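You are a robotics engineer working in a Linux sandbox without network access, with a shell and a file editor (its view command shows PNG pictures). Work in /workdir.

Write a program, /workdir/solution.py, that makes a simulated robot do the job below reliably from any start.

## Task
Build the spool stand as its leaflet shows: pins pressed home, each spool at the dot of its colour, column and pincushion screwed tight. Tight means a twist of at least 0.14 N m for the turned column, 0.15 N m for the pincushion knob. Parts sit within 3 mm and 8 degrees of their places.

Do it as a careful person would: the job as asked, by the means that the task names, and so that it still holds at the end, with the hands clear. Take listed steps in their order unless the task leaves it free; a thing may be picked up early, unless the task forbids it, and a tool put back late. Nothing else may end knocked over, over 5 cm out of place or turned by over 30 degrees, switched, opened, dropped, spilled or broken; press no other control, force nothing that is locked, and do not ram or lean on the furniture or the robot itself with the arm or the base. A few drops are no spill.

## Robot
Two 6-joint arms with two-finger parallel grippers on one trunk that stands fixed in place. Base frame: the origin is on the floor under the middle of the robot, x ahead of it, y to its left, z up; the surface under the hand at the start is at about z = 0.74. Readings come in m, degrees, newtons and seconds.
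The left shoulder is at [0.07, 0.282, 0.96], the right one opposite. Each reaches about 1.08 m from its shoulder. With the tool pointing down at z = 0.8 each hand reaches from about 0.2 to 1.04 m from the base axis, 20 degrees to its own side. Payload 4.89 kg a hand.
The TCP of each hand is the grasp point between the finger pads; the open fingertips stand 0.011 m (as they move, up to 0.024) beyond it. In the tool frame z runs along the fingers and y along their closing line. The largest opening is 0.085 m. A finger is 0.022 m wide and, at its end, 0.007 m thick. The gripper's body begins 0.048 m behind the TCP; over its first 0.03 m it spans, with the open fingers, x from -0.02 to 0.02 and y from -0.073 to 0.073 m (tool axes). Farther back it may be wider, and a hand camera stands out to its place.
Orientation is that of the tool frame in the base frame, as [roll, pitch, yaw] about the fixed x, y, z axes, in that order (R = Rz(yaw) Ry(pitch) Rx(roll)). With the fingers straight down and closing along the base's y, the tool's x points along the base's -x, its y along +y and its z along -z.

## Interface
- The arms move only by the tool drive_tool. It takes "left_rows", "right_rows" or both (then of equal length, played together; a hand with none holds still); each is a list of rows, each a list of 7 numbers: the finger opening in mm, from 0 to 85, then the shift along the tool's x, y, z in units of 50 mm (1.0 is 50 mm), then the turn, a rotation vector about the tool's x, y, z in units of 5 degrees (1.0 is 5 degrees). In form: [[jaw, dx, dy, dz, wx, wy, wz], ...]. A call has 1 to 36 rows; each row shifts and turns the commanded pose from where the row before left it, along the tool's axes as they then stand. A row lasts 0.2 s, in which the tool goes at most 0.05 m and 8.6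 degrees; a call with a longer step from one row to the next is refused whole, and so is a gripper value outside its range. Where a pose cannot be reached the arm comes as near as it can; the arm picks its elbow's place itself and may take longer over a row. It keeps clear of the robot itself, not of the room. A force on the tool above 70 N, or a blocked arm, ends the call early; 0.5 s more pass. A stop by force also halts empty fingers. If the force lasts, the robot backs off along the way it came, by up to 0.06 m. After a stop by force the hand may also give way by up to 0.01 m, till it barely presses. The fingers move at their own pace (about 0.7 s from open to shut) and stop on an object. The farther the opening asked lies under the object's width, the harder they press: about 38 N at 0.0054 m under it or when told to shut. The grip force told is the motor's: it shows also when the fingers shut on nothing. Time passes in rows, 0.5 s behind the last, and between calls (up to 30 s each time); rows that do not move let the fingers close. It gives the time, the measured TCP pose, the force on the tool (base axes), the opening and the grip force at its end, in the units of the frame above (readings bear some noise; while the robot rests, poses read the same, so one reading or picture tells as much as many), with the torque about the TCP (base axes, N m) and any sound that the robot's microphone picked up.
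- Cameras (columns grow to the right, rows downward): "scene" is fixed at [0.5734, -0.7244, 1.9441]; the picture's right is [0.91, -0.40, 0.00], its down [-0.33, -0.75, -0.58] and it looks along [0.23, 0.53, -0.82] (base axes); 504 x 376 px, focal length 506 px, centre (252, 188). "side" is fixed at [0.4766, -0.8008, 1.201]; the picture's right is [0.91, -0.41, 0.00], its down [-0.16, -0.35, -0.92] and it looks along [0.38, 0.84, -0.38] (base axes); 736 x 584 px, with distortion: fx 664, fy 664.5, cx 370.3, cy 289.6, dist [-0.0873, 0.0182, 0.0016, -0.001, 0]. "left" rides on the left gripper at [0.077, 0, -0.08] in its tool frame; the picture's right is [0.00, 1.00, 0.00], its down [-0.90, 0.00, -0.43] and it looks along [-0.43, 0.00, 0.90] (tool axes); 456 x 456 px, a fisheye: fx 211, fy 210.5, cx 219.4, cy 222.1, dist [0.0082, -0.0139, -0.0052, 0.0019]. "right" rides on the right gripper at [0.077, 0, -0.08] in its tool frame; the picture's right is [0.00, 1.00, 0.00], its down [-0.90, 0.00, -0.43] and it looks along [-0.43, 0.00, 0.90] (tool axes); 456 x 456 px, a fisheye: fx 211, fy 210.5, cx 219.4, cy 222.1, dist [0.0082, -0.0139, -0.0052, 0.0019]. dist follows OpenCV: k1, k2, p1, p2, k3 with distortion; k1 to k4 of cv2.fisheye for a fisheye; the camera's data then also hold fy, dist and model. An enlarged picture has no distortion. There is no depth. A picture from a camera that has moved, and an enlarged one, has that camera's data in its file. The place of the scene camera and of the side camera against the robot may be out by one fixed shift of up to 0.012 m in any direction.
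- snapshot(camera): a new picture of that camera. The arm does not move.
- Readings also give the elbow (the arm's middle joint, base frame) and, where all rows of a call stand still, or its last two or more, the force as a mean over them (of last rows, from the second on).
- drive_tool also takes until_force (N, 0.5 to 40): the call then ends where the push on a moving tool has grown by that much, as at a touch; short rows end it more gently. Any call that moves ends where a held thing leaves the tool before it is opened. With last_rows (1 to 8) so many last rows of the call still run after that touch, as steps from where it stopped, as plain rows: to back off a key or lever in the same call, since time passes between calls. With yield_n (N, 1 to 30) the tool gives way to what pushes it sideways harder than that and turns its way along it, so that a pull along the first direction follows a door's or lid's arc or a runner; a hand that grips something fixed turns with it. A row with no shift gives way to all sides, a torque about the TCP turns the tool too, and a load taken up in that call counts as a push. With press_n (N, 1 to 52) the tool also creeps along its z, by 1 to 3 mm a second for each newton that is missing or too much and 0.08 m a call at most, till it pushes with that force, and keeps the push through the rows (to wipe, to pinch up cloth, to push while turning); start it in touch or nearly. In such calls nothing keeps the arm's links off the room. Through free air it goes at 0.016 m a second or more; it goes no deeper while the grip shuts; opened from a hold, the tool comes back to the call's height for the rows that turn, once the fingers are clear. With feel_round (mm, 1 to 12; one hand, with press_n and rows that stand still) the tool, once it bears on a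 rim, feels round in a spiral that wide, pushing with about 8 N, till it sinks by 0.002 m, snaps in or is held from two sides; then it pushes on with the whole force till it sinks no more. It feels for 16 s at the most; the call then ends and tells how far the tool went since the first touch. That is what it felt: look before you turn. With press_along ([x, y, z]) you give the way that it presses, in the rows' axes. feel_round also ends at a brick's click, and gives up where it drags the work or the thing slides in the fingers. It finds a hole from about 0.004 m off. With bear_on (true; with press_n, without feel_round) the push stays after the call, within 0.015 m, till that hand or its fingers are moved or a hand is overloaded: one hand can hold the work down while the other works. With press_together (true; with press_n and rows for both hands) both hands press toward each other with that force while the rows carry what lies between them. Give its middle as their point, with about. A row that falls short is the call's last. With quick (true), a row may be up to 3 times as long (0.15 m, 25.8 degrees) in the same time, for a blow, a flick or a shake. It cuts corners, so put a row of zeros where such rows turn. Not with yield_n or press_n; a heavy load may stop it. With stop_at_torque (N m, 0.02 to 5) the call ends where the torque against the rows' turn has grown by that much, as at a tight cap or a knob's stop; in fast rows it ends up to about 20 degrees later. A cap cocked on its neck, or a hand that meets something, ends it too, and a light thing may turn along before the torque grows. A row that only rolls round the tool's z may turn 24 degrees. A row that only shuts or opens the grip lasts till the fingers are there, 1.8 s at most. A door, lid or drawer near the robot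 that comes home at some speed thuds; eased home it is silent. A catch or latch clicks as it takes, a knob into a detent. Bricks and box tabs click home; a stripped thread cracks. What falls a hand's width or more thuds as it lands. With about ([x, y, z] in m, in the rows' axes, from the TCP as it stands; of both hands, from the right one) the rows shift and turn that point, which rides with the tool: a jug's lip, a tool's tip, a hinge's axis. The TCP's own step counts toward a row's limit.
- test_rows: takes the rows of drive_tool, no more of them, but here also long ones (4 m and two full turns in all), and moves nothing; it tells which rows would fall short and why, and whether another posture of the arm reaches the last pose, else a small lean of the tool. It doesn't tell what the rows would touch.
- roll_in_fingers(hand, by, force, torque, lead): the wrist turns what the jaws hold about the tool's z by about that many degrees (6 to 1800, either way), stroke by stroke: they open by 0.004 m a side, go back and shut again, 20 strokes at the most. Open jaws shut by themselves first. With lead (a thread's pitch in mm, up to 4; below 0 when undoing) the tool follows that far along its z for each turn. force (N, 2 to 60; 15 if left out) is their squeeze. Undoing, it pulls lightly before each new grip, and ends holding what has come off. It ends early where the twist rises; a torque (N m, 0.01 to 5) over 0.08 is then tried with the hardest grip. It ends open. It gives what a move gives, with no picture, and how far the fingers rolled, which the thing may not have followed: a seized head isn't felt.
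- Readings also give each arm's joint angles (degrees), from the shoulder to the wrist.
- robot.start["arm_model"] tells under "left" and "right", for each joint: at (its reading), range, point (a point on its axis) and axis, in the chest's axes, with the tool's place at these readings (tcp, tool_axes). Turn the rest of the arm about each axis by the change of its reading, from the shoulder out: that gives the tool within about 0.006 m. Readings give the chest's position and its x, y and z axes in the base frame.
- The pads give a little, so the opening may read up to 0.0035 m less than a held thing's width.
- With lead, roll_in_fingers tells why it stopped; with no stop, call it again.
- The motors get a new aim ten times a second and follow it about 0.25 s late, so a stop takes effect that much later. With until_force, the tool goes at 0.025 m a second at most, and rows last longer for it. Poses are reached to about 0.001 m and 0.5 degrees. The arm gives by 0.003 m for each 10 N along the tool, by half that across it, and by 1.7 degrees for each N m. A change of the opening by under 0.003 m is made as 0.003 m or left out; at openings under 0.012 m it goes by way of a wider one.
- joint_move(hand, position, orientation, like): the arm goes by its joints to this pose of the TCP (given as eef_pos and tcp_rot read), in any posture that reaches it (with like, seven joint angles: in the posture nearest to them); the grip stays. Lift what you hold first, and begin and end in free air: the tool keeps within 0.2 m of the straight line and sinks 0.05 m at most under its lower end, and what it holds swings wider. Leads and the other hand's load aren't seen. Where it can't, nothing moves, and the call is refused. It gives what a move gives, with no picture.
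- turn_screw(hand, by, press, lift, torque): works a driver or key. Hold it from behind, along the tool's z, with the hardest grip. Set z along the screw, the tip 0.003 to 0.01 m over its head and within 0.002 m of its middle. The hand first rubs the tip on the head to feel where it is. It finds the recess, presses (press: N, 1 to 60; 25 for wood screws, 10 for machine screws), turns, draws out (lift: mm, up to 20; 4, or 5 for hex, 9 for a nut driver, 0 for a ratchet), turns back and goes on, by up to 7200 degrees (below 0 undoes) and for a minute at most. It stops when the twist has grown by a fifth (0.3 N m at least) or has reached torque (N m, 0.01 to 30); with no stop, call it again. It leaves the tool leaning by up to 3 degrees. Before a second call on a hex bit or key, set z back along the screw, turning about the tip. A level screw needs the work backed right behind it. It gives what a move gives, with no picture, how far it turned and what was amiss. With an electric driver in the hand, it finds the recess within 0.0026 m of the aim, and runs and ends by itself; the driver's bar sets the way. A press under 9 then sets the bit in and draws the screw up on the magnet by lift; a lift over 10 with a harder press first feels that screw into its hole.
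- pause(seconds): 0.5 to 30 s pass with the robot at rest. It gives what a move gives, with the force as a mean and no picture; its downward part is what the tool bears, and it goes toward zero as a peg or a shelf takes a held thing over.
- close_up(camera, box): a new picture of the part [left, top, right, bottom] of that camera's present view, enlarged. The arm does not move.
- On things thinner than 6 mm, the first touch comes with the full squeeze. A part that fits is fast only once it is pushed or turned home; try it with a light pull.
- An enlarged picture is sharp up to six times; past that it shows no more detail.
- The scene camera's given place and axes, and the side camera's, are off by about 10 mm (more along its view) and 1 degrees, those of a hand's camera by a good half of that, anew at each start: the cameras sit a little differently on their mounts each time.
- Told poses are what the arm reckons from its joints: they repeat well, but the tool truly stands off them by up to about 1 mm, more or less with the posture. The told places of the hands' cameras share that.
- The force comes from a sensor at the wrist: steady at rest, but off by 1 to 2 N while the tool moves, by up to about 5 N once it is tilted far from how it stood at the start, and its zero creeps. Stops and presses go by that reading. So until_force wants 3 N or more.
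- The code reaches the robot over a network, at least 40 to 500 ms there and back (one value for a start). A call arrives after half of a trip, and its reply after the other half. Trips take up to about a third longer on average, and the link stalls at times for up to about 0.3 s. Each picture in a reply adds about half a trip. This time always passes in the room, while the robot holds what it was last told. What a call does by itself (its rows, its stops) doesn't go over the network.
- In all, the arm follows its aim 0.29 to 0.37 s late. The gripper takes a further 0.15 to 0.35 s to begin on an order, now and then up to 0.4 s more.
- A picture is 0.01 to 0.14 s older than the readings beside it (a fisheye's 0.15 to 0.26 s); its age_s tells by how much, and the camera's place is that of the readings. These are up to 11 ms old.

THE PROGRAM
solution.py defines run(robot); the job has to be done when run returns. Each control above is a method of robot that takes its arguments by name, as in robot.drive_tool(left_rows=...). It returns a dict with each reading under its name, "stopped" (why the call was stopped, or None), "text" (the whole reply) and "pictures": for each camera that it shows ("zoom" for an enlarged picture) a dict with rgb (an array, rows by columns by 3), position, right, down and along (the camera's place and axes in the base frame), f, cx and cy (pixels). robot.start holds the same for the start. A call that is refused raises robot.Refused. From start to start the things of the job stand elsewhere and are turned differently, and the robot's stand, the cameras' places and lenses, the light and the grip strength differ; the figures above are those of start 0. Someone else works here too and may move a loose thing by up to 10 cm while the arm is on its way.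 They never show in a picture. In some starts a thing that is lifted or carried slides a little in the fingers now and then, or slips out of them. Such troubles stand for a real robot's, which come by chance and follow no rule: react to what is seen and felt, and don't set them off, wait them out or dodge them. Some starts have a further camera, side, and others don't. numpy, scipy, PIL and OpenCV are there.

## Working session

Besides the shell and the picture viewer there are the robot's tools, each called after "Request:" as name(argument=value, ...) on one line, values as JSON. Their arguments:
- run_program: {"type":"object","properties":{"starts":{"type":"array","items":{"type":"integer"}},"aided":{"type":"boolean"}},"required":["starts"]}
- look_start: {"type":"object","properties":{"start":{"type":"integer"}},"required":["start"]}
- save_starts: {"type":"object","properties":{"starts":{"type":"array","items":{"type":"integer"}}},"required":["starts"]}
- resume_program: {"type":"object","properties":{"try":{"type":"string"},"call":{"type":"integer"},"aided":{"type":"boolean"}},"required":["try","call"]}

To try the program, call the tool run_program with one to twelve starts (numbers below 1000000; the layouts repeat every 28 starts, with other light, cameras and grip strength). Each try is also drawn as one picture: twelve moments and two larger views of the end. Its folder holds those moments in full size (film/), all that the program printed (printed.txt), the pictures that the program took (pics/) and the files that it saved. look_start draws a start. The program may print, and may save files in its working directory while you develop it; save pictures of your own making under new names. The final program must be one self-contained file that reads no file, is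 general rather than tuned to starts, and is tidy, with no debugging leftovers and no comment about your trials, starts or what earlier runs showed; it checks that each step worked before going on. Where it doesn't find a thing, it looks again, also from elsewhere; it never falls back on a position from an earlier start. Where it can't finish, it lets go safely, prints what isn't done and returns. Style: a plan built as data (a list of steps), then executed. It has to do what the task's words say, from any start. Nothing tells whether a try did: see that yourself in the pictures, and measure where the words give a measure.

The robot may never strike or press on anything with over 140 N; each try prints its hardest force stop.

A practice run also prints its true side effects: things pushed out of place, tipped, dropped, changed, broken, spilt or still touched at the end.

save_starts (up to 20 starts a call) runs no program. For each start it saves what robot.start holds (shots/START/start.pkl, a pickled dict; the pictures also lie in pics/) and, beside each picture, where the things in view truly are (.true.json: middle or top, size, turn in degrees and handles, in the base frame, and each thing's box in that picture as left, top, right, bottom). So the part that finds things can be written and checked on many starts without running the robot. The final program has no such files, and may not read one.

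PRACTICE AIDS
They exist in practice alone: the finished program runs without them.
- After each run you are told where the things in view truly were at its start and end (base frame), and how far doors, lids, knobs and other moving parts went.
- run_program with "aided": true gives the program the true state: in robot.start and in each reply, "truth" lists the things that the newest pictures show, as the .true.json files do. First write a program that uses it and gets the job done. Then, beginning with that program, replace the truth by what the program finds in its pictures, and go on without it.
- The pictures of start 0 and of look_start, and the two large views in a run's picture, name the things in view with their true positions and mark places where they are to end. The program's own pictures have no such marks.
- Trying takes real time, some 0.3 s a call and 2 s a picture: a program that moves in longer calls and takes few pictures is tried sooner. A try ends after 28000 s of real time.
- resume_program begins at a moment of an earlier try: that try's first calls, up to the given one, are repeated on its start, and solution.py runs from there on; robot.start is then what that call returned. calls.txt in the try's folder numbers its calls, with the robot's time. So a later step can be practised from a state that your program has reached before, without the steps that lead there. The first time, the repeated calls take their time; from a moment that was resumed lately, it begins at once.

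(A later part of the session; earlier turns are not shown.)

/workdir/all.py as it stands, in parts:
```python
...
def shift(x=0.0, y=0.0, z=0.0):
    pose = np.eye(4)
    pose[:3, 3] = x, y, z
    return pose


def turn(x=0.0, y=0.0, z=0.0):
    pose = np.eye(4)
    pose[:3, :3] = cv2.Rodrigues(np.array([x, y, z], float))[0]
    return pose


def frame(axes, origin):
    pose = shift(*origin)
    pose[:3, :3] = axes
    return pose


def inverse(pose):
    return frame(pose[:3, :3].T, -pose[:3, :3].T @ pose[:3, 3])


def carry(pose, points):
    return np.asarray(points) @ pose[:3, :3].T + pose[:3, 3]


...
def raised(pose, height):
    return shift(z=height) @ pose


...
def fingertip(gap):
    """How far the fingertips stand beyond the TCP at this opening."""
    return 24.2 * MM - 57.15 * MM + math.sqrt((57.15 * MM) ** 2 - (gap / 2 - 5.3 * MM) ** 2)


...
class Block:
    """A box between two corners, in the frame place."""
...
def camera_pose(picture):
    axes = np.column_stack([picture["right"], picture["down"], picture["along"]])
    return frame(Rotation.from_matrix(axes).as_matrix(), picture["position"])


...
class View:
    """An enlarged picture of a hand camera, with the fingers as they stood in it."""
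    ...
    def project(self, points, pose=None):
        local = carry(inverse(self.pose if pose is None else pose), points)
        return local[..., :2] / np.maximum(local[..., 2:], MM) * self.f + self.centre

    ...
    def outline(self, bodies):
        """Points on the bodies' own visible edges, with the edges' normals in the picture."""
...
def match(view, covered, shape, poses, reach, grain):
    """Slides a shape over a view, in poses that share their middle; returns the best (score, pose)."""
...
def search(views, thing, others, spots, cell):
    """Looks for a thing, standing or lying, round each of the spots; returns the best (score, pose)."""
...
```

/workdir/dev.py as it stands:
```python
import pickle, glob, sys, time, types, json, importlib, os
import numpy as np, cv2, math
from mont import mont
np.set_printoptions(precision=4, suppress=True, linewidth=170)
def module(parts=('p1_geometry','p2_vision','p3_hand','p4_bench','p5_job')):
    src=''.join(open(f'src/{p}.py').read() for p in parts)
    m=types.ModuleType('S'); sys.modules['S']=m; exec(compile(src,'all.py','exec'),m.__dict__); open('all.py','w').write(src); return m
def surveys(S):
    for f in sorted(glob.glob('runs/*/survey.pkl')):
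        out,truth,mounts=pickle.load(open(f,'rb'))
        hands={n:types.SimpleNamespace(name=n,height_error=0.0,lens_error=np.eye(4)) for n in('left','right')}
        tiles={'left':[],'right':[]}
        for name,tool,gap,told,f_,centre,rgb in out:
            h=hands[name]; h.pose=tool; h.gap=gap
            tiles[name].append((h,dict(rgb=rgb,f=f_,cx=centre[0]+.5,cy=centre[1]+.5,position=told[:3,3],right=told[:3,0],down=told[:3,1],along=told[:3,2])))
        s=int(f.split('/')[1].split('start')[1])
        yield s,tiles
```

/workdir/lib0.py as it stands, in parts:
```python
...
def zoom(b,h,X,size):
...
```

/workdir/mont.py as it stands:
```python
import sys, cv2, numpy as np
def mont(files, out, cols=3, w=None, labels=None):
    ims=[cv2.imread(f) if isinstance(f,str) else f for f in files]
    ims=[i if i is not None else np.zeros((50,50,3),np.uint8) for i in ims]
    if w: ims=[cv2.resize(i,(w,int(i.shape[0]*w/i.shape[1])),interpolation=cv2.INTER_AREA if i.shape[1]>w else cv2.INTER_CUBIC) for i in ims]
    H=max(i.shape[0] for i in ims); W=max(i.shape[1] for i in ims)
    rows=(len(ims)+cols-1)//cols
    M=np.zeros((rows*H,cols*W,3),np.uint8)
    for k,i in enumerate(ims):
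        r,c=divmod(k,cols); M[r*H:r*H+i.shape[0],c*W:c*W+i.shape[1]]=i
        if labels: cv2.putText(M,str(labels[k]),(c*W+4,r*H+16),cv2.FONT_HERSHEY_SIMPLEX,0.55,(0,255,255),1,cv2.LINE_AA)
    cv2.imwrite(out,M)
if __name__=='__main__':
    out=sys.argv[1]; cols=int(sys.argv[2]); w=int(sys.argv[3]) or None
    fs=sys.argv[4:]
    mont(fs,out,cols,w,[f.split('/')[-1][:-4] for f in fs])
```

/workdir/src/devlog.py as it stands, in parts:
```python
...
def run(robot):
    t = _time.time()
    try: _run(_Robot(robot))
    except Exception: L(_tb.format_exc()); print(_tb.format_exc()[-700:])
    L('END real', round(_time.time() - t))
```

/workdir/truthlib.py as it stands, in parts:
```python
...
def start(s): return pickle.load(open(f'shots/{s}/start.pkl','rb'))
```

```bash
cd /workdir && W=150 ./lg 010_start8 60 215 | grep -v recognise | grep -v "n34"
```

```text
[63 168s] r n7 [ 419.2 -399.9 1100.7] roll -18.8 F [ 0.5 -0.1 0.2] Tz 0.03 gap 85.1
[64 172s] l n11 [ 717. 259. 1079.8] roll 2.5 F [-0.4 0.3 -0.2] Tz 0.01 gap 85.1
[71 177s] l n11 [ 420.1 399.9 1100.2] roll -18.4 F [-0.4 -0.3 -0.1] Tz 0.01 gap 85.1
[72 180s] r n11 [ 717.3 -258.9 1080.5] roll 2.2 F [ 0.1 -0.2 -0.3] Tz 0.01 gap 85.1
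[78 180s] STEP base
[78 180s] STEP column
[78 180s] take column left slant 60 for stand [ 640. -120. 740.]
[79 188s] r n11 [ 419.8 -400.1 1100.4] roll -18.8 F [ 0.4 -0.2 0.2] Tz 0.04 gap 85.1
[80 193s] l n20 [941.9 78.2 837.9] roll -68.0 F [0. 0.1 0.5] Tz -0.03 gap 35.5
[81 193s] settle column score 0.55 moved [-0. -1. 0.3] at [943.6 74.6 756.2] truth-est [ 0.4 -0.6 -0.2]
[82 195s] l n3 [942. 78.3 837.8] roll -68.0 F [0. 0.2 0.5] Tz -0.04 gap 35.5
[83 199s] l n16 {until_force: 5} [943.2 77.8 768.8] roll -68.0 F [-0.4 -0.1 0.8] Tz 0.01 gap 35.5
[84 201s] l n1 [943.2 77.8 768.9] roll -67.4 F [-0.3 -0.6 0.7] Tz 0.0 gap 0.0
[85 203s] l n1 [943.1 77.7 768.8] roll -67.4 F [-0.3 -0.4 0.8] Tz -0.01 gap 35.8
[85 203s] TROUBLE the fingers missed the column
[85 203s] PREPARE
[86 204s] l n3 [943.1 77.7 768.8] roll -67.4 F [-0.6 -0.5 0.7] Tz 0.02 gap 35.8
[87 206s] l n1 [943.1 77.7 768.8] roll -67.4 F [-0.3 -0.5 0.6] Tz 0.0 gap 49.9
[88 207s] r n3 [ 420.2 -400. 1100.4] roll -18.8 F [0.4 0. 0.1] Tz 0.02 gap 85.1
[89 208s] r n1 [ 420.2 -400. 1100.4] roll -18.8 F [ 0.4 -0.5 0.1] Tz 0.02 gap 85.1
[90 214s] l n21 [ 483.2 259. 1181. ] roll 4.3 F [ 1. -0.1 -1.6] Tz 0.03 gap 84.8
[97 218s] l n7 [ 419.5 399.1 1101.1] roll -18.5 F [ 0.1 -0.2 -0.4] Tz -0.01 gap 84.8
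[98 221s] r n7 [ 483.8 -259.1 1180.8] roll 4.3 F [-1.9 0.6 -0.6] Tz 0.0 gap 85.1
[104 221s] STEP column
[104 221s] take column left slant 60 for stand [ 640. -120. 740.]
[105 240s] r n7 [ 420.3 -400.5 1100.1] roll -18.7 F [0.8 0.4 0.3] Tz 0.01 gap 85.1
[106 246s] l n24 [974.4 -7.8 843.1] roll -51.4 F [ 0.8 0. -0.4] Tz -0.05 gap 35.5
[107 246s] settle column score 0.65 moved [-0.3 -0.6 0.1] at [979.6 -12.7 755.9] truth-est [ 0.4 -0.3 0.1]
[108 248s] l n3 [974.4 -7.7 843.1] roll -51.5 F [ 0.7 0.1 -0.6] Tz -0.05 gap 35.5
[109 252s] l n16 {until_force: 5} [973.8 -8.8 773.3] roll -50.9 F [ 0.7 0.5 -0.5] Tz -0.07 gap 35.5
[110 253s] l n1 [973.8 -8.8 773.3] roll -50.9 F [ 0.8 0.5 -0.7] Tz -0.07 gap 25.9
[111 253s] fit column in hand share 0.67 moved [ 0.7 -0.2 -0. ] turned [0. 0.3 0. ] at [979.2 -12.2 755.6] truth-est [ 0.8 -0.8 0.4]
[112 256s] l n5 [974. -8.7 803.4] roll -50.9 F [ 0.6 0.2 -1.6] Tz -0.07 gap 25.9
[113 263s] l n29 [ 653. -108.2 867.2] roll 41.5 F [-2.7 -0.4 2.7] Tz 0.12 gap 25.9
[114 263s] fit column in hand share 0.78 moved [-0.7 -0.2 -0.3] turned [-0. -0.3 -0. ] at [ 640.4 -120.1 861.3] truth-est [-0.4 0.1 -0.3]
[115 265s] l n5 [ 652.4 -108.1 830. ] roll 41.5 F [-2.2 -0.7 3. ] Tz 0.04 gap 25.9
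[116 266s] l n3 [ 652.4 -108.1 830. ] roll 41.5 F [-2.1 -0.8 3.1] Tz 0.02 gap 25.9
[117 268s] l n6 {until_force: 4} [ 652.5 -108.1 822.3] roll 41.4 F [-2.2 -0.6 4.1] Tz 0.05 gap 25.9 STOP6 force
[117 268s] left 0.6
[117 268s] left 0.6
[117 268s] left 0.6
[117 268s] release column left to go 0.6
[118 270s] l n1 [ 652.5 -108.1 822.3] roll 41.4 F [-2.3 -0.9 3.3] Tz 0.03 gap 44.8
[119 272s] l n7 [ 652.4 -108.2 892.1] roll 41.4 F [-2.6 -0.4 2.8] Tz 0.08 gap 44.8
[119 272s] take column left slant 0 for screw [630.2 61.7 764.9]
[120 279s] l n19 [ 640. -120.1 932.3] roll -2.2 F [-0.4 0. 0.1] Tz -0.01 gap 44.8
[121 279s] settle column score 0.51 moved [-0.8 -0.2 0.6] at [ 639.2 -120.2 816.3] truth-est [-0.2 0.2 -0.3]
[122 281s] l n3 [ 640. -120.1 932.4] roll -2.2 F [-0.5 -0.1 0. ] Tz 0.01 gap 44.8
[123 286s] l n16 {until_force: 5} [ 639.9 -120. 862.4] roll -2.7 F [-0.2 0.2 0.2] Tz 0.01 gap 44.8
[124 288s] l n1 [ 639.9 -120. 862.5] roll -2.7 F [-0.3 0.1 0.1] Tz 0.02 gap 31.4
[125 288s] fit column in hand share 0.76 moved [ 1.3 0.4 -0.3] turned [ 0.2 -0.3 0. ] at [ 638.4 -119.1 816.7] truth-est [ 0.6 -0.9 -0.7]
[126 290s] l n5 [ 639.7 -120. 892.1] roll -2.7 F [-0.3 -0.2 -1.4] Tz -0.01 gap 31.4
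[127 294s] l n12 [632.6 61.7 943.8] roll -0.3 F [-0.7 0.3 -0.6] Tz 0.02 gap 31.4
[128 294s] fit column in hand share 0.69 moved [ 0.3 -0.3 -1. ] turned [ 0. -0.3 -0. ] at [630.2 62.4 899. ] truth-est [ 1.8 -0.4 -2. ]
[129 294s] fit base share 0.95 moved [-1.4 -1. -0.2] turned [0. 0. 0.1] at [628.8 60.7 752.7] truth-est [ 0.2 0.3 -1.2]
[130 296s] l n5 [632.5 60.6 905.9] roll -0.2 F [ 0. -0.3 -0.6] Tz 0.01 gap 31.4
[131 298s] l n3 [632.5 60.6 906. ] roll -0.2 F [-0.1 -0.2 -0.6] Tz 0.01 gap 31.4
[132 300s] l n10 {until_force: 4} [631.7 60.5 897.8] roll -0.1 F [-0.4 -0.3 -1. ] Tz -0.01 gap 31.4 STOP6 force
[132 300s] left 12.6
[133 302s] l n8 {press_n: 7.4} [630.2 60.2 890.3] roll -0.1 F [-4.9 1.6 5.2] Tz 0.02 gap 31.4
[133 302s] left 5.1
[133 302s] left 5.1
[134 305s] l n8 {press_n: 9.4} [630.2 60.3 890.2] roll -0.1 F [-6.3 0.3 7.2] Tz 0.03 gap 31.4
[135 310s] l n21 {press_n: 9.4, stop_at_torque: 0.08} [629. 60.5 889.3] roll -151.8 F [ 1.1 -0.2 8.1] Tz 0.03 gap 31.4 
[136 311s] l n3 [628.6 60.6 889.3] roll -151.9 F [ 2.4 -1.1 1.3] Tz 0.01 gap 31.4
[137 313s] l n1 [627.5 61. 889.4] roll -151.9 F [0.1 0.3 0. ] Tz 0.02 gap 45.1
[138 314s] l n3 [630.7 60.6 890.3] roll -152.0 F [-0.1 0.1 -0.3] Tz 0.0 gap 45.1
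[139 318s] l n17 [630.6 60.4 890.4] roll 159.9 F [-0.6 0. 0. ] Tz 0.01 gap 45.1
[140 320s] l n3 [630.6 60.4 890.4] roll 159.8 F [-0.6 0. 0.1] Tz 0.02 gap 45.1
[141 322s] l n1 [630.4 60.1 890.5] roll 159.9 F [-2. -2. -0.1] Tz 0.0 gap 31.7
[143 334s] l n10 {press_n: 10.1, stop_at_torque: 0.08} [633.5 61.6 889.1] roll -160.1 F [ 5.7 2.6 10.3] Tz 0.03 gap 31.7 
[144 336s] l n3 [631.7 62.3 889.1] roll -160.1 F [2.1 1.5 1.7] Tz 0.02 gap 31.7
[145 337s] l n1 [630.7 61. 888. ] roll -159.9 F [ 0. -0.2 -0.2] Tz -0.01 gap 45.1
[146 339s] l n3 [631. 62. 888.1] roll -160.0 F [-0.3 -0.3 -0.2] Tz -0.01 gap 45.1
[147 343s] l n17 [631. 61.9 888.3] roll 159.9 F [-0.1 0.2 -0.2] Tz 0.0 gap 45.1
[148 345s] l n3 [631. 61.9 888.3] roll 159.8 F [ 0.2 0. -0.2] Tz 0.01 gap 45.1
[149 347s] l n1 [631. 61.8 888.4] roll 159.9 F [-0.3 -0.3 -0.1] Tz 0.01 gap 31.4
[151 357s] l n9 {press_n: 9.8, stop_at_torque: 0.08} [635.2 62.4 886.9] roll -152.2 F [ 6.6 2.8 10.6] Tz 0.03 gap 31.4 
[152 359s] l n3 [632.6 62.4 886.9] roll -152.1 F [-0.2 2.3 2. ] Tz 0.0 gap 31.4
[153 360s] l n3 [632.4 61.9 887.1] roll -152.0 F [-0.4 2.2 0.2] Tz 0.01 gap 31.4
[154 362s] l n1 [632.3 61.9 887.1] roll -152.5 F [-0.1 -0.2 -0.1] Tz 0.0 gap 45.1
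[155 364s] l n3 [631.6 63.1 888.1] roll -152.6 F [-0.6 0. -0.3] Tz 0.01 gap 45.1
[156 368s] l n17 [631.7 63.3 888.1] roll 160.0 F [-0.2 -0.2 -0.1] Tz 0.0 gap 45.1
[157 369s] l n3 [631.7 63.3 888.1] roll 160.0 F [ 0.1 -0.2 0. ] Tz 0.0 gap 45.1
[158 371s] l n1 [631.5 62.9 888.1] roll 160.4 F [-0.9 -1.9 -0.2] Tz -0.03 gap 31.4
[160 385s] l n10 {press_n: 10.0, stop_at_torque: 0.08} [632.7 62.7 886.8] roll -124.1 F [ 0.6 0.2 -0.1] Tz -0.14 gap 31.4 STOP8 torque
[161 386s] l n1 [632.6 62.6 886.9] roll -123.3 F [-0.3 -0.2 -0.2] Tz 0.01 gap 45.1
[162 388s] l n3 [631.7 63. 886.6] roll -123.3 F [-0.1 -0.3 -0.4] Tz 0.0 gap 45.1
[163 392s] l n15 [631.9 63.5 886.8] roll 159.7 F [ 0.1 -0.4 -0.3] Tz -0.01 gap 45.1
[164 393s] l n3 [631.9 63.5 886.8] roll 159.7 F [ 0. -0.3 -0.6] Tz -0.01 gap 45.1
[165 395s] l n1 [632.1 63.6 887.1] roll 159.7 F [0.8 0.3 0.2] Tz -0.01 gap 31.7
[166 397s] l n8 {press_n: 7.4} [632.2 63.6 887.1] roll 156.0 F [-1.6 1.2 8.8] Tz 0.16 gap 31.7
[167 400s] l n8 {press_n: 7.4} [632.3 63.7 887.1] roll 152.1 F [-1.3 1.3 6.4] Tz 0.2 gap 31.7
[168 402s] l n8 {press_n: 7.4} [632.4 63.7 887.1] roll 148.1 F [-1.2 1.4 6.6] Tz 0.2 gap 31.7
[169 405s] l n8 {press_n: 7.4} [632.5 63.8 887.1] roll 144.0 F [-1.8 1.6 8.5] Tz 0.22 gap 31.7
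[170 407s] l n8 {press_n: 7.4} [632.7 63.3 886.8] roll 140.3 F [-1.9 1.4 8.2] Tz 0.28 gap 31.7
[170 407s] left -0.2
[170 407s] release column left to go -0.2
[171 408s] l n3 [632.7 63.4 886.9] roll 140.2 F [-0.1 0.2 -0.1] Tz 0.25 gap 31.7
[172 410s] l n1 [631.8 63.9 886.6] roll 139.7 F [-0.2 0. -0.2] Tz 0.0 gap 45.1
[173 412s] l n7 [632.6 63.3 956.5] roll 139.7 F [-0.2 0.4 -0.3] Tz -0.01 gap 45.1
[174 412s] fit base share 0.35 moved [0. 0. 0.] turned [0. 0. 0.] at [628.8 60.7 752.7] truth-est [ 4.2 1.3 -1.2]
[174 412s] TROUBLE the base is not where it was
[174 412s] PREPARE
[175 414s] l n3 [632.5 63.4 956.5] roll 139.7 F [-0.1 0. -0.1] Tz -0.01 gap 45.1
[176 416s] l n1 [632.5 63.4 956.5] roll 139.7 F [-0.2 0.3 -0.3] Tz 0.0 gap 59.2
[177 417s] r n3 [ 420. -400.4 1100.2] roll -18.7 F [ 0.1 -0.1 0. ] Tz 0.02 gap 85.1
[178 418s] r n1 [ 420. -400.4 1100.2] roll -18.7 F [-0.1 -0.1 0.3] Tz 0.02 gap 85.1
[179 423s] l n18 [ 483.8 259.5 1181.3] roll 4.3 F [ 1.1 0.5 -1.9] Tz -0.01 gap 85.1
[186 427s] l n7 [ 420.1 399.4 1101.3] roll -18.6 F [0.3 0.3 0.3] Tz -0.02 gap 85.1
[187 430s] r n7 [ 484.4 -259.3 1181. ] roll 4.2 F [-1.8 0.5 -0.9] Tz 0.01 gap 85.1
[194 440s] r n7 [ 419.9 -400. 1100.3] roll -18.5 F [ 0.2 -0.2 0.5] Tz -0.01 gap 85.1
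[195 444s] l n11 [ 716.8 259.3 1080.8] roll 2.3 F [ 0. -0.1 -0.2] Tz 0.0 gap 85.1
[202 449s] l n11 [ 419.9 400. 1100.6] roll -18.6 F [ 0.2 -0.4 0. ] Tz 0.0 gap 85.1
[203 452s] r n11 [ 717.9 -259. 1080.5] roll 2.5 F [ 0.2 -0.4 0. ] Tz -0.01 gap 85.1
[210 458s] r n11 [ 419.5 -400.1 1100.2] roll -18.6 F [ 0.3 -0.1 0.5] Tz 0.01 gap 85.1
[211 463s] l n15 [ 864.6 198.6 1089.4] roll 6.4 F [-0.3 0.3 -0.4] Tz 0.01 gap 85.1
```

```bash
cd /workdir && R=runs/010_start8; python mont.py tmp/m.jpg 3 660 $R/v0107_set_column.jpg $R/v0111_fit_column.jpg $R/v0114_fit_column.jpg $R/v0121_set_column.jpg $R/v0125_fit_column.jpg $R/v0128_fit_column.jpg; grep -h calibrated runs/010*/log.txt; python -c "
import cv2,glob
for f in sorted(glob.glob('runs/010_start8/v01[012]*fit*.jpg')): print(f,cv2.imread(f).shape)"; ls runs/010_start8/pics | head -5; cat runs/010_start8/pics/$(ls runs/010_start8/pics | grep json | sed -n 30p)
```

```text
[33 75s] calibrated left [-1.3  0.3 -4.2] [-2.5 -2.  -3. ] 0.67 [811.1 176.4 740. ]
[46 109s] calibrated right [-0.1 -3.4  1.2] [-0.7  0.9  1.3] 0.12 [810.1 177.6 740. ]
[33 88s] calibrated left [ 4.7  0.3 10.7] [-1.8 -6.5  6.6] 0.89 [680.7 -37.1 740. ]
[46 128s] calibrated right [1.  5.3 7.3] [ 0.5 -1.  -0.9] -0.49 [682.2 -37.7 740. ]
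[33 81s] calibrated left [ 1.9 -3.3  6.1] [3.8 0.2 1.4] -0.13 [629.   61.1 740. ]
[46 118s] calibrated right [ 3.1 -1.8  1.8] [-2.8 -2.9 -1.5] -0.29 [628.5  60.1 740. ]
runs/010_start8/v0111_fit_column.jpg (912, 912, 3)
runs/010_start8/v0114_fit_column.jpg (912, 912, 3)
runs/010_start8/v0125_fit_column.jpg (912, 912, 3)
runs/010_start8/v0128_fit_column.jpg (912, 912, 3)
runs/010_start8/v0129_fit_base.jpg (912, 912, 3)
000_left.json
000_left.png
000_right.json
000_right.png
000_scene.json
{"position": [0.3796, 0.2593, 1.2205], "right": [-0.0036, 1.0, 0.0002], "down": [0.6342, 0.0022, 0.7732], "along": [0.7732, 0.0029, -0.6342], "f": 611.6, "cx": 569.6, "cy": 228.2, "age_s": 0.241}
```

View /workdir/tmp/m.jpg

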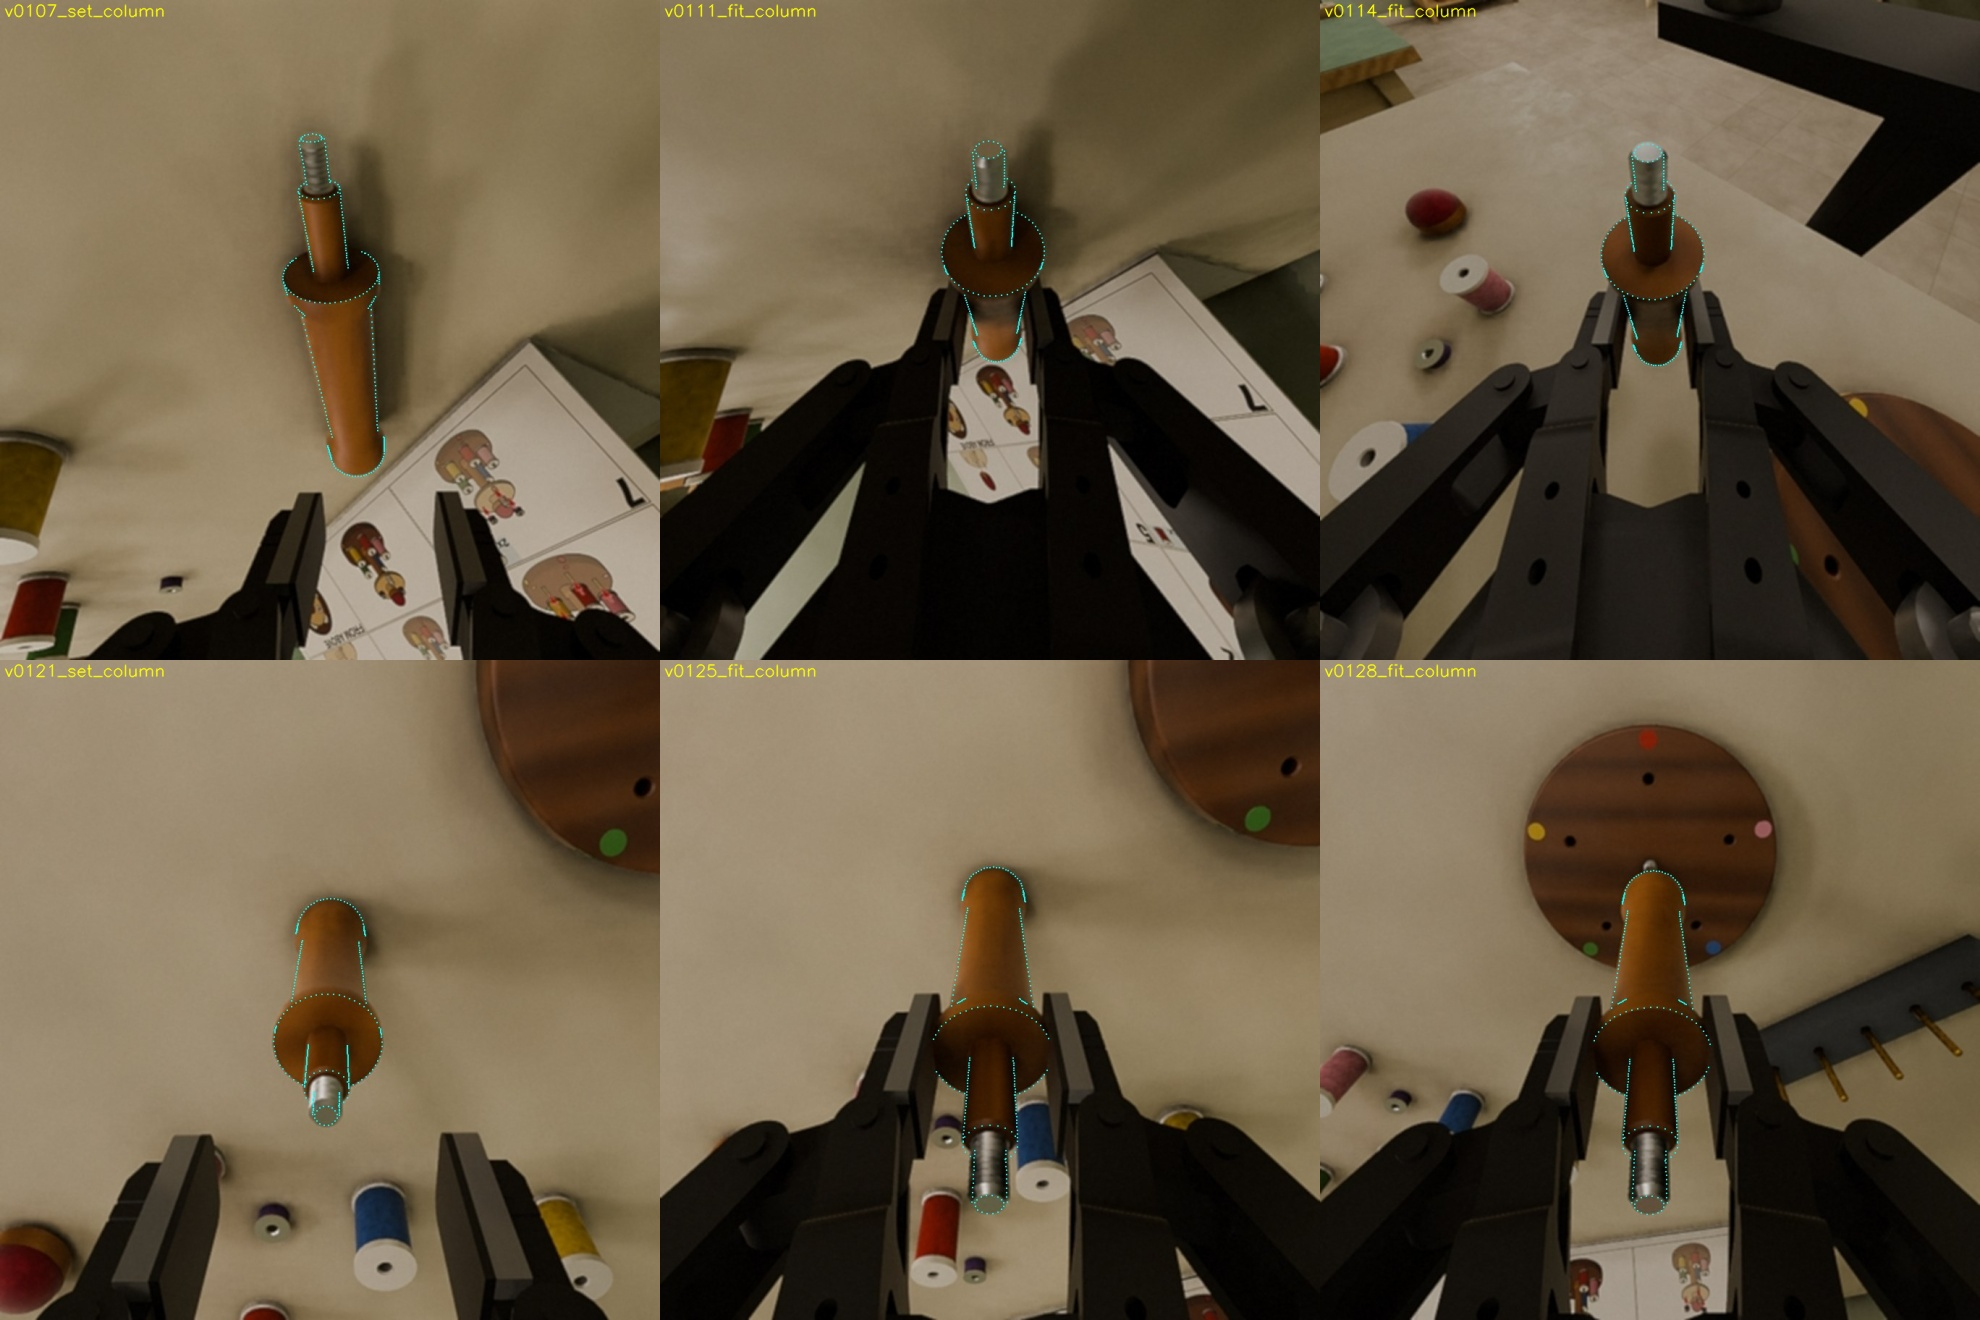

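```bash
cd /workdir && cat > replay.py <<'EOF'
"""Offline access to a run's pictures."""
import re, json, glob, types, numpy as np, cv2, math
def calib(S, run):
    out={}
    for line in open(f'runs/{run}/log.txt'):
        m=re.search(r'calibrated (\w+) \[(.*?)\] \[(.*?)\] (\S+)',line)
        if m:
            t=np.array(m[2].split(),float)/1000; w=np.array(m[3].split(),float)/10*S.DEG
            out[m[1]]=(S.shift(*t)@S.turn(*w), float(m[4])/1000)
    return out
def files(run):
    return sorted(glob.glob(f'runs/{run}/pics/*.json'))
def load(f):
    d=json.load(open(f)); d['rgb']=cv2.imread(f[:-5]+'.png')[:,:,::-1].copy(); return d
EOF
ls runs/010_start8/pics | sed -n 1,30p | tr '\n' ' '; sed -n 1,14p runs/010_start8/calls.txt | cut -c1-200; cat runs/010_start8/pics/000_left.json; ls shots/0; ls runs/009_start100
```

```text
000_left.json 000_left.png 000_right.json 000_right.png 000_scene.json 000_scene.png 000_side.json 000_side.png 008_zoom.json 008_zoom.png 009_zoom.json 009_zoom.png 010_zoom.json 010_zoom.png 012_zoom.json 012_zoom.png 013_zoom.json 013_zoom.png 014_zoom.json 014_zoom.png 018_zoom.json 018_zoom.png 019_zoom.json 019_zoom.png 020_zoom.json 020_zoom.png 021_zoom.json 021_zoom.png 022_zoom.json 022_zoom.png 1 1.5 s drive_tool
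2 2.5 s drive_tool
3 4.0 s drive_tool
4 5.1 s drive_tool
5 7.3 s drive_tool
6 9.4 s drive_tool
7 9.6 s close_up
8 9.9 s close_up
9 10.2 s close_up
10 10.6 s close_up
11 10.8 s close_up
12 11.2 s close_up
13 14.0 s drive_tool
14 16.3 s drive_tool
{"position": [0.4701, 0.2751, 1.1646], "right": [-0.0012, 1.0, 0.0019], "down": [0.902, 0.0002, 0.4316], "along": [0.4316, 0.0022, -0.902], "f": 211.0, "cx": 219.4, "cy": 222.1, "fy": 210.5, "dist": [0.0082, -0.0139, -0.0052, 0.0019], "model": "fisheye", "age_s": 0.238}pics
start.pkl
calls.txt
film
film.png
pics
printed.txt
solution.py
survey.pkl
```

```bash
cd /workdir && cat >> replay.py <<'EOF'
def mount(S, run, name):
    import pickle
    s=int(run.split('start')[1])%28
    # the told mount is the nominal one plus the per-start error; take it from the first survey pose
    d=json.load(open(f'runs/{run}/pics/000_{name}.json'))
    return d
def view(S, run, call, name, gap=0.085, cal=None, MOUNT=None):
    d=load(f'runs/{run}/pics/{call+1:03d}_zoom.json')
    lens,h=(cal or calib(S,run))[name]
    M=S.frame(np.column_stack([[0,1,0],[-math.cos(TILT),0,-math.sin(TILT)],[-math.sin(TILT),0,math.cos(TILT)]]),[0.077,0,-0.08]) if MOUNT is None else MOUNT
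    hand=types.SimpleNamespace(name=name,height_error=h,lens_error=lens,gap=gap,pose=S.raised(S.camera_pose(d)@S.inverse(M),h),table_colour=np.array([170.,160,135]))
    return S.View(d,hand)
TILT=math.radians(25.64)
EOF
cat > t_fing.py <<'EOF'
from dev import *; import replay
S=module()
for s in (4,8,20):
    st=pickle.load(open(f'shots/{s}/start.pkl','rb'))
    for n in('left','right'):
        tool=S.frame(S.Rotation.from_euler('xyz',st[n+'_tcp_rot'],degrees=True).as_matrix(),st[n+'_eef_pos'])
        M=S.inverse(tool)@S.camera_pose(st['pictures'][n]); print(s,n,M[:3,3]*1000,M[:3,2],M[:3,0])
EOF
python t_fing.py
```

```text
4 left [ 76.6   0.  -79.6] [-0.4308  0.0003  0.9024] [-0.002   1.     -0.0013]
4 right [ 75.8606  -0.7    -79.9325] [-0.43    0.      0.9028] [-0.0019  1.     -0.0009]
8 left [ 76.9   0.  -79.7] [-0.4316  0.0022  0.9021] [ 0.0012  1.     -0.0019]
8 right [ 77.6983  -1.0356 -79.8   ] [-0.4319  0.0033  0.9019] [ 0.0024  1.     -0.0025]
20 left [ 77.001   -0.0032 -79.6   ] [-0.4316 -0.0001  0.9021] [-0.0001  1.      0.0001]
20 right [ 77.8      0.24   -80.1997] [-0.432  -0.0009  0.9019] [-0.0012  1.      0.0004]
```

```bash
cd /workdir && cat > t_mount.py <<'EOF'
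from dev import *; import replay, re
S=module()
for run in ('010_start4','010_start8','010_start20'):
    last={}; out=[]
    for line in open(f'runs/{run}/log.txt'):
        m=re.match(r'\[(\d+) \d+s\]\s+([lr]) n\d+ .*?\[([-\d. ]+)\] roll',line)
        if m: last[int(m[1])]=(m[2],np.array(m[3].split(),float))
    for c,(h,p) in last.items():
        f=f'runs/{run}/pics/{c+2:03d}_zoom.json'
        if os.path.exists(f):
            d=json.load(open(f)); C=S.camera_pose(d)
            out.append((h,C[:3,:3].T@(p-C[:3,3]*1000)))
    for h in 'lr':
        a=np.array([o for k,o in out if k==h]); print(run,h,len(a),a.mean(0),a.std(0)); 
    print(np.array([o for k,o in out if k=='r'])[:8])
EOF
python t_mount.py; grep -o "close_up.*" -m1 runs/008_start1/printed.txt | head -3
```

```text
010_start4 l 5 [199.937  -30.1213 121.0598] [245.1478  73.623   27.3633]
010_start4 r 35 [ 15.8597 -13.6978 318.5616] [269.8447  71.3485 204.056 ]
[[-140.4464  -67.1303  107.2994]
 [  39.1227   52.9718  119.6146]
 [ -14.7052   93.5077  136.7353]
 [-201.1624   60.4266  668.7667]
 [-201.33     60.7004  668.6073]
 [-201.2937    5.8658  712.6136]
 [-201.271     5.8574  712.5569]
 [ 373.4967 -163.2528  417.8893]]
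010_start8 l 41 [106.5218   7.5536 192.813 ] [316.9297 161.5083 275.7505]
010_start8 r 51 [-126.1567  -94.5538  192.571 ] [248.0723 114.125  176.9461]
[[-140.1357  -67.7076  107.5678]
 [  65.0809  -53.1264  125.1347]
 [  38.3318   74.6619  124.7763]
 [-228.1359  355.5398 -175.1059]
 [-659.3739  -68.8818  104.6242]
 [   0.0309  106.1412  349.3971]
 [-657.9058 -226.1599  -45.0924]
 [-138.7919 -224.7079  -40.8814]]
010_start20 l 130 [184.9676 -29.2935 263.8936] [276.926  100.8922 220.495 ]
010_start20 r 41 [-318.494   -28.943    69.7038] [304.2455 202.0089 213.7915]
[[  27.908    37.0652  109.9169]
 [  55.1998  -53.8036  118.6663]
 [ 112.8181   76.5631  172.0012]
 [ 437.0494  208.0291 -226.0123]
 [-660.473   -65.7452  110.19  ]
 [   1.2139  105.4439  350.1207]
 [-660.9748 -222.0168  -37.7801]
 [-139.1136  -67.2095  107.758 ]]
```

```bash
cd /workdir && cat > replay.py <<'EOF'
"""Offline access to a run's pictures."""
import re, json, glob, types, numpy as np, cv2, math, functools
def calib(S, run):
    out={}
    for line in open(f'runs/{run}/log.txt'):
        m=re.search(r'calibrated (\w+) \[(.*?)\] \[(.*?)\] (\S+)',line)
        if m:
            t=np.array(m[2].split(),float)/1000; w=np.array(m[3].split(),float)/10*S.DEG
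            out[m[1]]=(S.shift(*t)@S.turn(*w), float(m[4])/1000)
    return out
@functools.cache
def files(run):
    calls=[int(l.split()[0]) for l in open(f'runs/{run}/calls.txt') if 'close_up' in l]
    fs=sorted(glob.glob(f'runs/{run}/pics/*zoom.json'),key=lambda f:int(f.split('/')[-1].split('_')[0]))
    return dict(zip(calls,fs))
def load(f):
    d=json.load(open(f)); d['rgb']=cv2.imread(f[:-5]+'.png')[:,:,::-1].copy(); return d
TILT=math.atan2(0.4316,0.9021)
def nominal(S):
    return S.frame(np.column_stack([[0,1,0],[-math.cos(TILT),0,-math.sin(TILT)],[-math.sin(TILT),0,math.cos(TILT)]]),[0.077,0,-0.0797])
def view(S, run, call, name, gap=0.085, cal=None):
    d=load(files(run)[call])
    lens,h=(cal or calib(S,run))[name]
    hand=types.SimpleNamespace(name=name,height_error=h,lens_error=lens,gap=gap,pose=S.raised(S.camera_pose(d)@S.inverse(nominal(S)),h),table_colour=np.array([170.,160,135]))
    return S.View(d,hand)
EOF
sed -i "s|f=f'runs/{run}/pics/{c+2:03d}_zoom.json'|f=replay.files(run).get(c+1,'x')|" t_mount.py; python t_mount.py
```

```text
010_start4 l 13 [  0.0271  35.1735 104.9847] [0.1688 0.1817 0.1069]
010_start4 r 19 [  0.48    34.7345 104.9159] [0.9844 0.6489 0.4692]
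[[  0.9832  34.3989 104.5101]
 [ -1.5081  35.6125 105.0698]
 [ -0.5491  34.1273 104.8055]
 [  1.3392  34.6412 105.0596]
 [  0.7164  36.2939 104.8047]
 [  0.5807  35.8198 106.1361]
 [ -0.7552  35.8407 105.3389]
 [  1.0832  34.1972 104.3196]]
010_start8 l 28 [ -0.1413  35.0863 105.1096] [0.2095 0.2099 0.2104]
010_start8 r 28 [  0.4977  35.2888 105.6381] [0.5476 0.408  0.3035]
[[  0.7641  35.1929 105.5333]
 [ -0.5159  34.1396 105.4173]
 [  0.6814  34.4331 105.6803]
 [  0.5241  36.0731 105.388 ]
 [ -0.5648  35.5291 105.9191]
 [ -0.8837  35.3919 104.9874]
 [ -0.9962  34.4193 104.6156]
 [  0.914   35.2832 105.8931]]
010_start20 l 73 [  0.0103  35.1076 105.1891] [0.175  0.1468 0.1559]
010_start20 r 29 [  0.1643  35.4377 105.8103] [0.2932 0.4718 0.2982]
[[  0.5429  35.4035 106.1821]
 [  0.5182  34.4002 105.3884]
 [  0.5951  35.6288 105.8812]
 [ -0.5113  35.3166 105.6678]
 [ -0.6931  34.8516 105.594 ]
 [ -0.2575  34.2455 104.9235]
 [ -0.4211  34.1188 105.5974]
 [  0.3046  35.3624 105.9245]]
```

```bash
cd /workdir && cat > t_fing.py <<'EOF'
from dev import *; import replay
S=module()
ims=[]
for run in ('010_start4','010_start8','010_start20'):
  for name,calls in (('left',(8,12)),('right',(16,20))):
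    for c in calls:
        v=replay.view(S,run,c,name,0.0852)
        sg=1 if c in(12,20) else -1
        g=42.6; tip=S.fingertip(0.0852)*1000
        lo,hi=((-11,g,tip-37.5),(11,g+7,tip)) if sg>0 else ((-11,-g-7,tip-37.5),(11,-g,tip))
        b=[(S.Block(lo,hi),v.hand.pose)]
        p,_=v.outline(b); q=v.project(p)
        k=3; im=cv2.resize(np.clip(v.rgb*1.5,0,255).astype(np.uint8)[:,:,::-1],None,fx=k,fy=k,interpolation=cv2.INTER_CUBIC)
        for x,y in np.round((q+.5)*k-.5).astype(int):
            if 0<=x<im.shape[1] and 0<=y<im.shape[0]: im[y:y+2,x:x+2]=(255,255,0)
        c0=np.round(v.project(S.carry(v.hand.pose,np.array([0,sg*46,tip-8])/1000))*k).astype(int)
        M=np.float32([[1,0,-c0[0]+240],[0,1,-c0[1]+240]]); ims.append(cv2.warpAffine(im,M,(480,560)))
mont(ims,'tmp/m.jpg',4)
EOF
python t_fing.py
```

```text
(no output)
```

View /workdir/tmp/m.jpg

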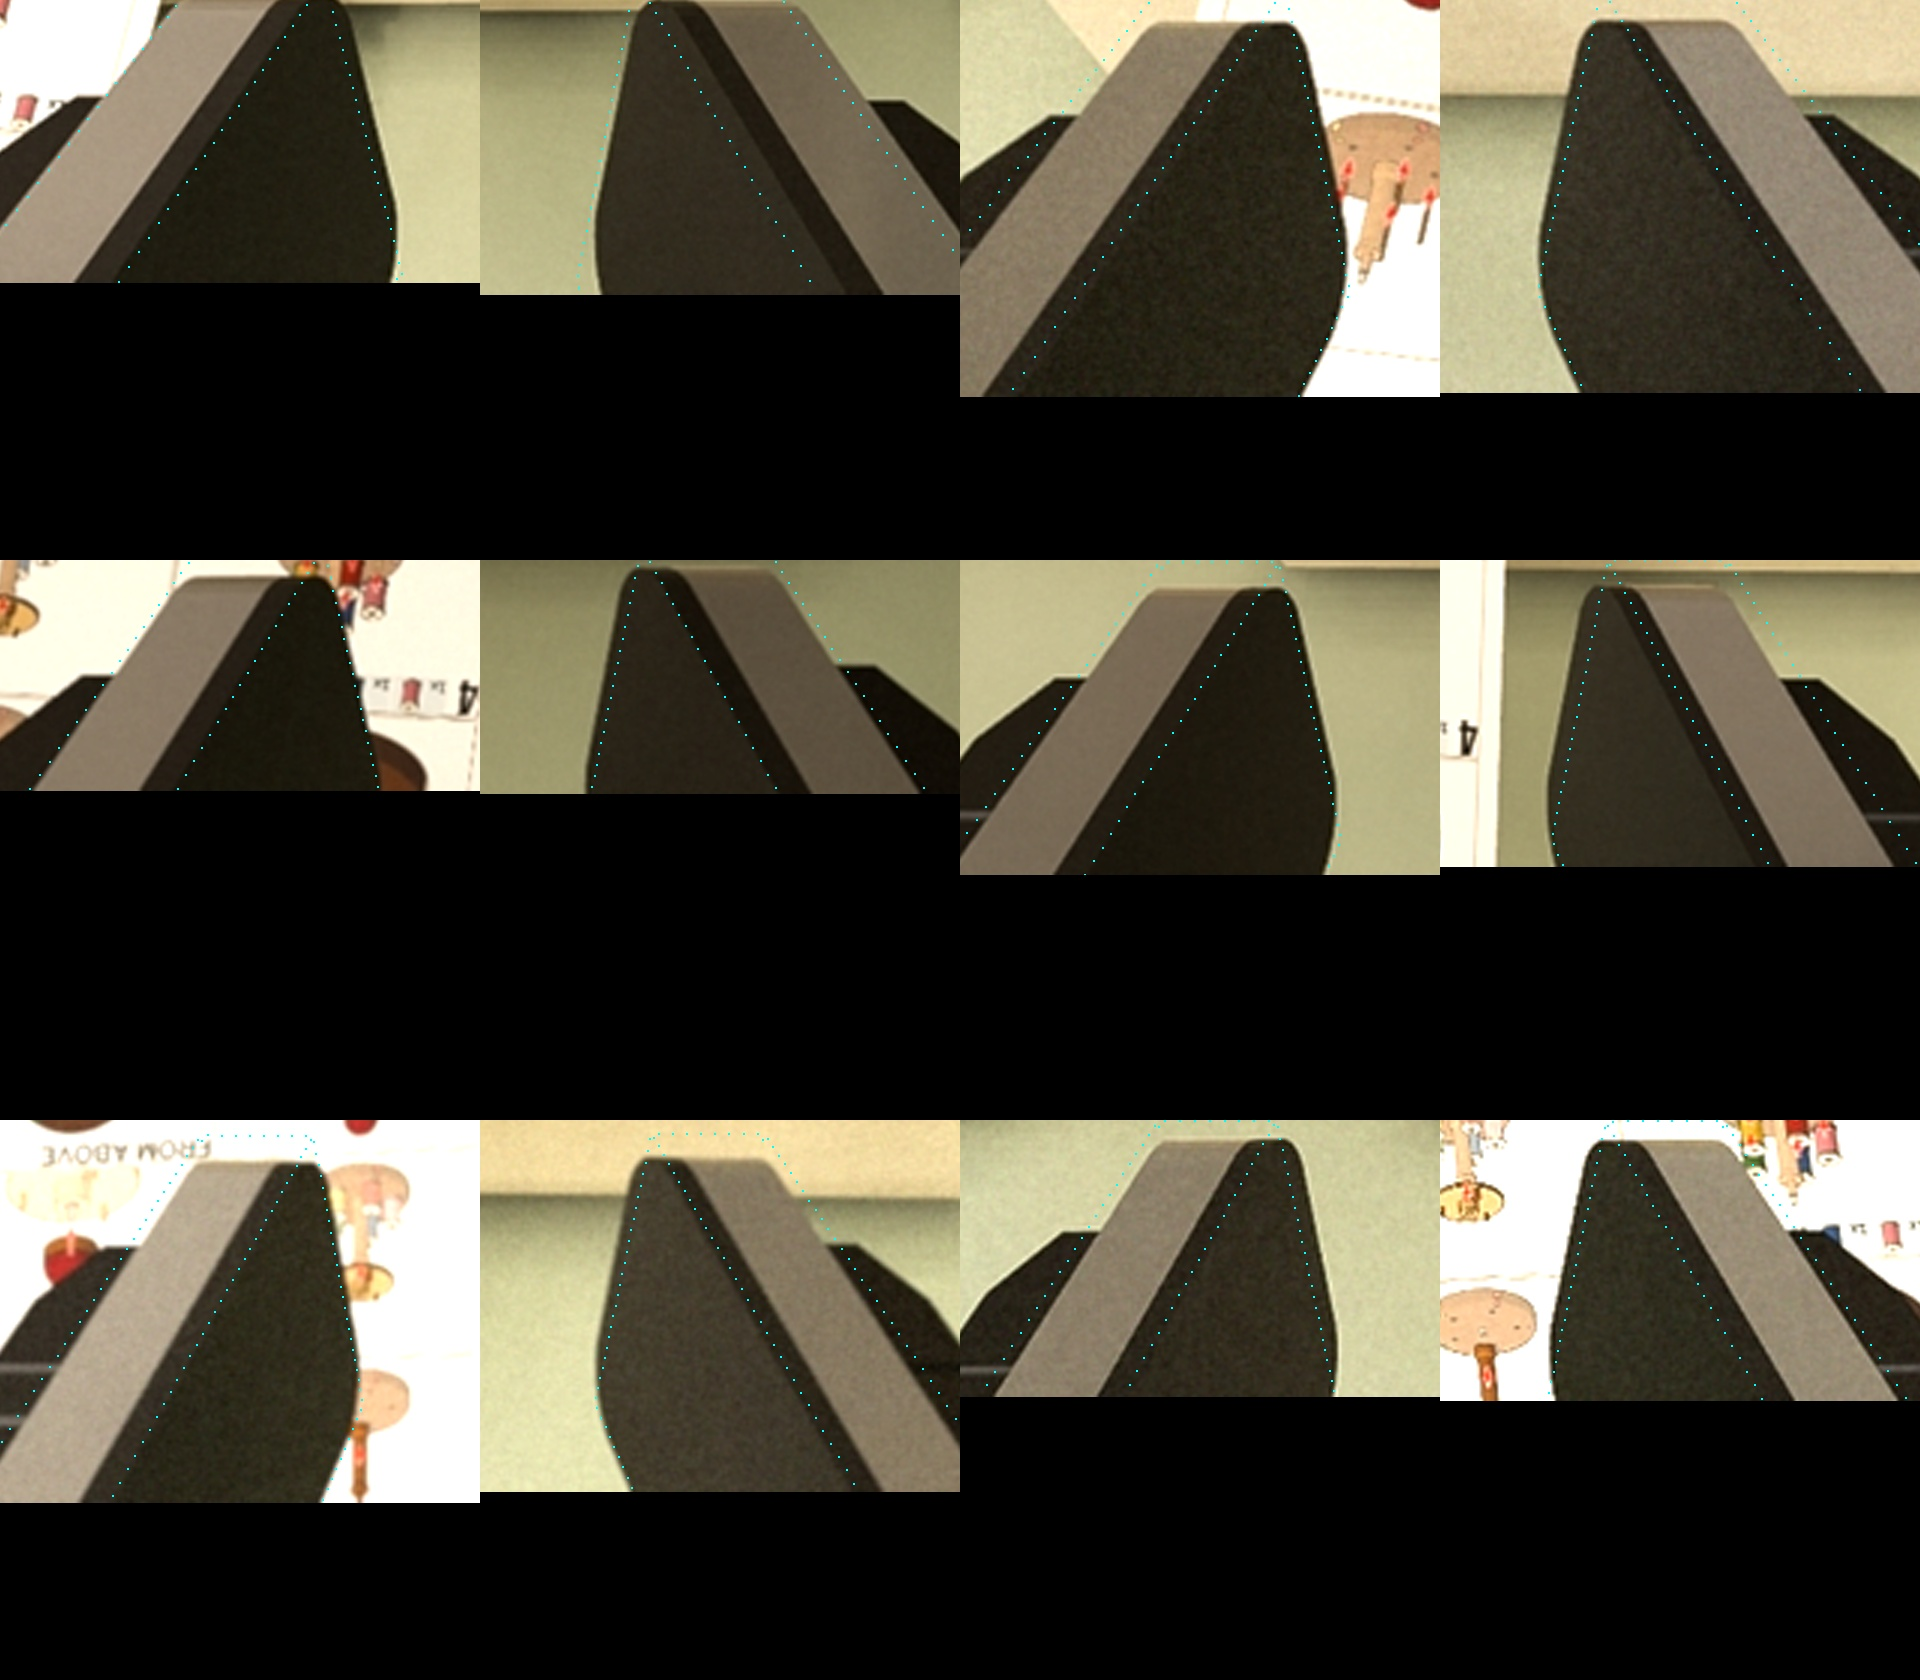

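```bash
cd /workdir && python - <<'EOF'
import cv2
from mont import mont
R='runs/010_start20/'
def crop(f,x,y,w,h):
    im=cv2.imread(R+f); return cv2.resize(im[y:y+h,x:x+w],(600,int(600*h/w)),interpolation=cv2.INTER_CUBIC)
mont([crop('v0332_fit_pin1.jpg',306,256,300,450),crop('v0459_fit_pin2.jpg',306,256,300,450),crop('v0197_fit_column.jpg',306,290,300,450)],'tmp/m.jpg',3)
EOF
```

```text
(no output)
```

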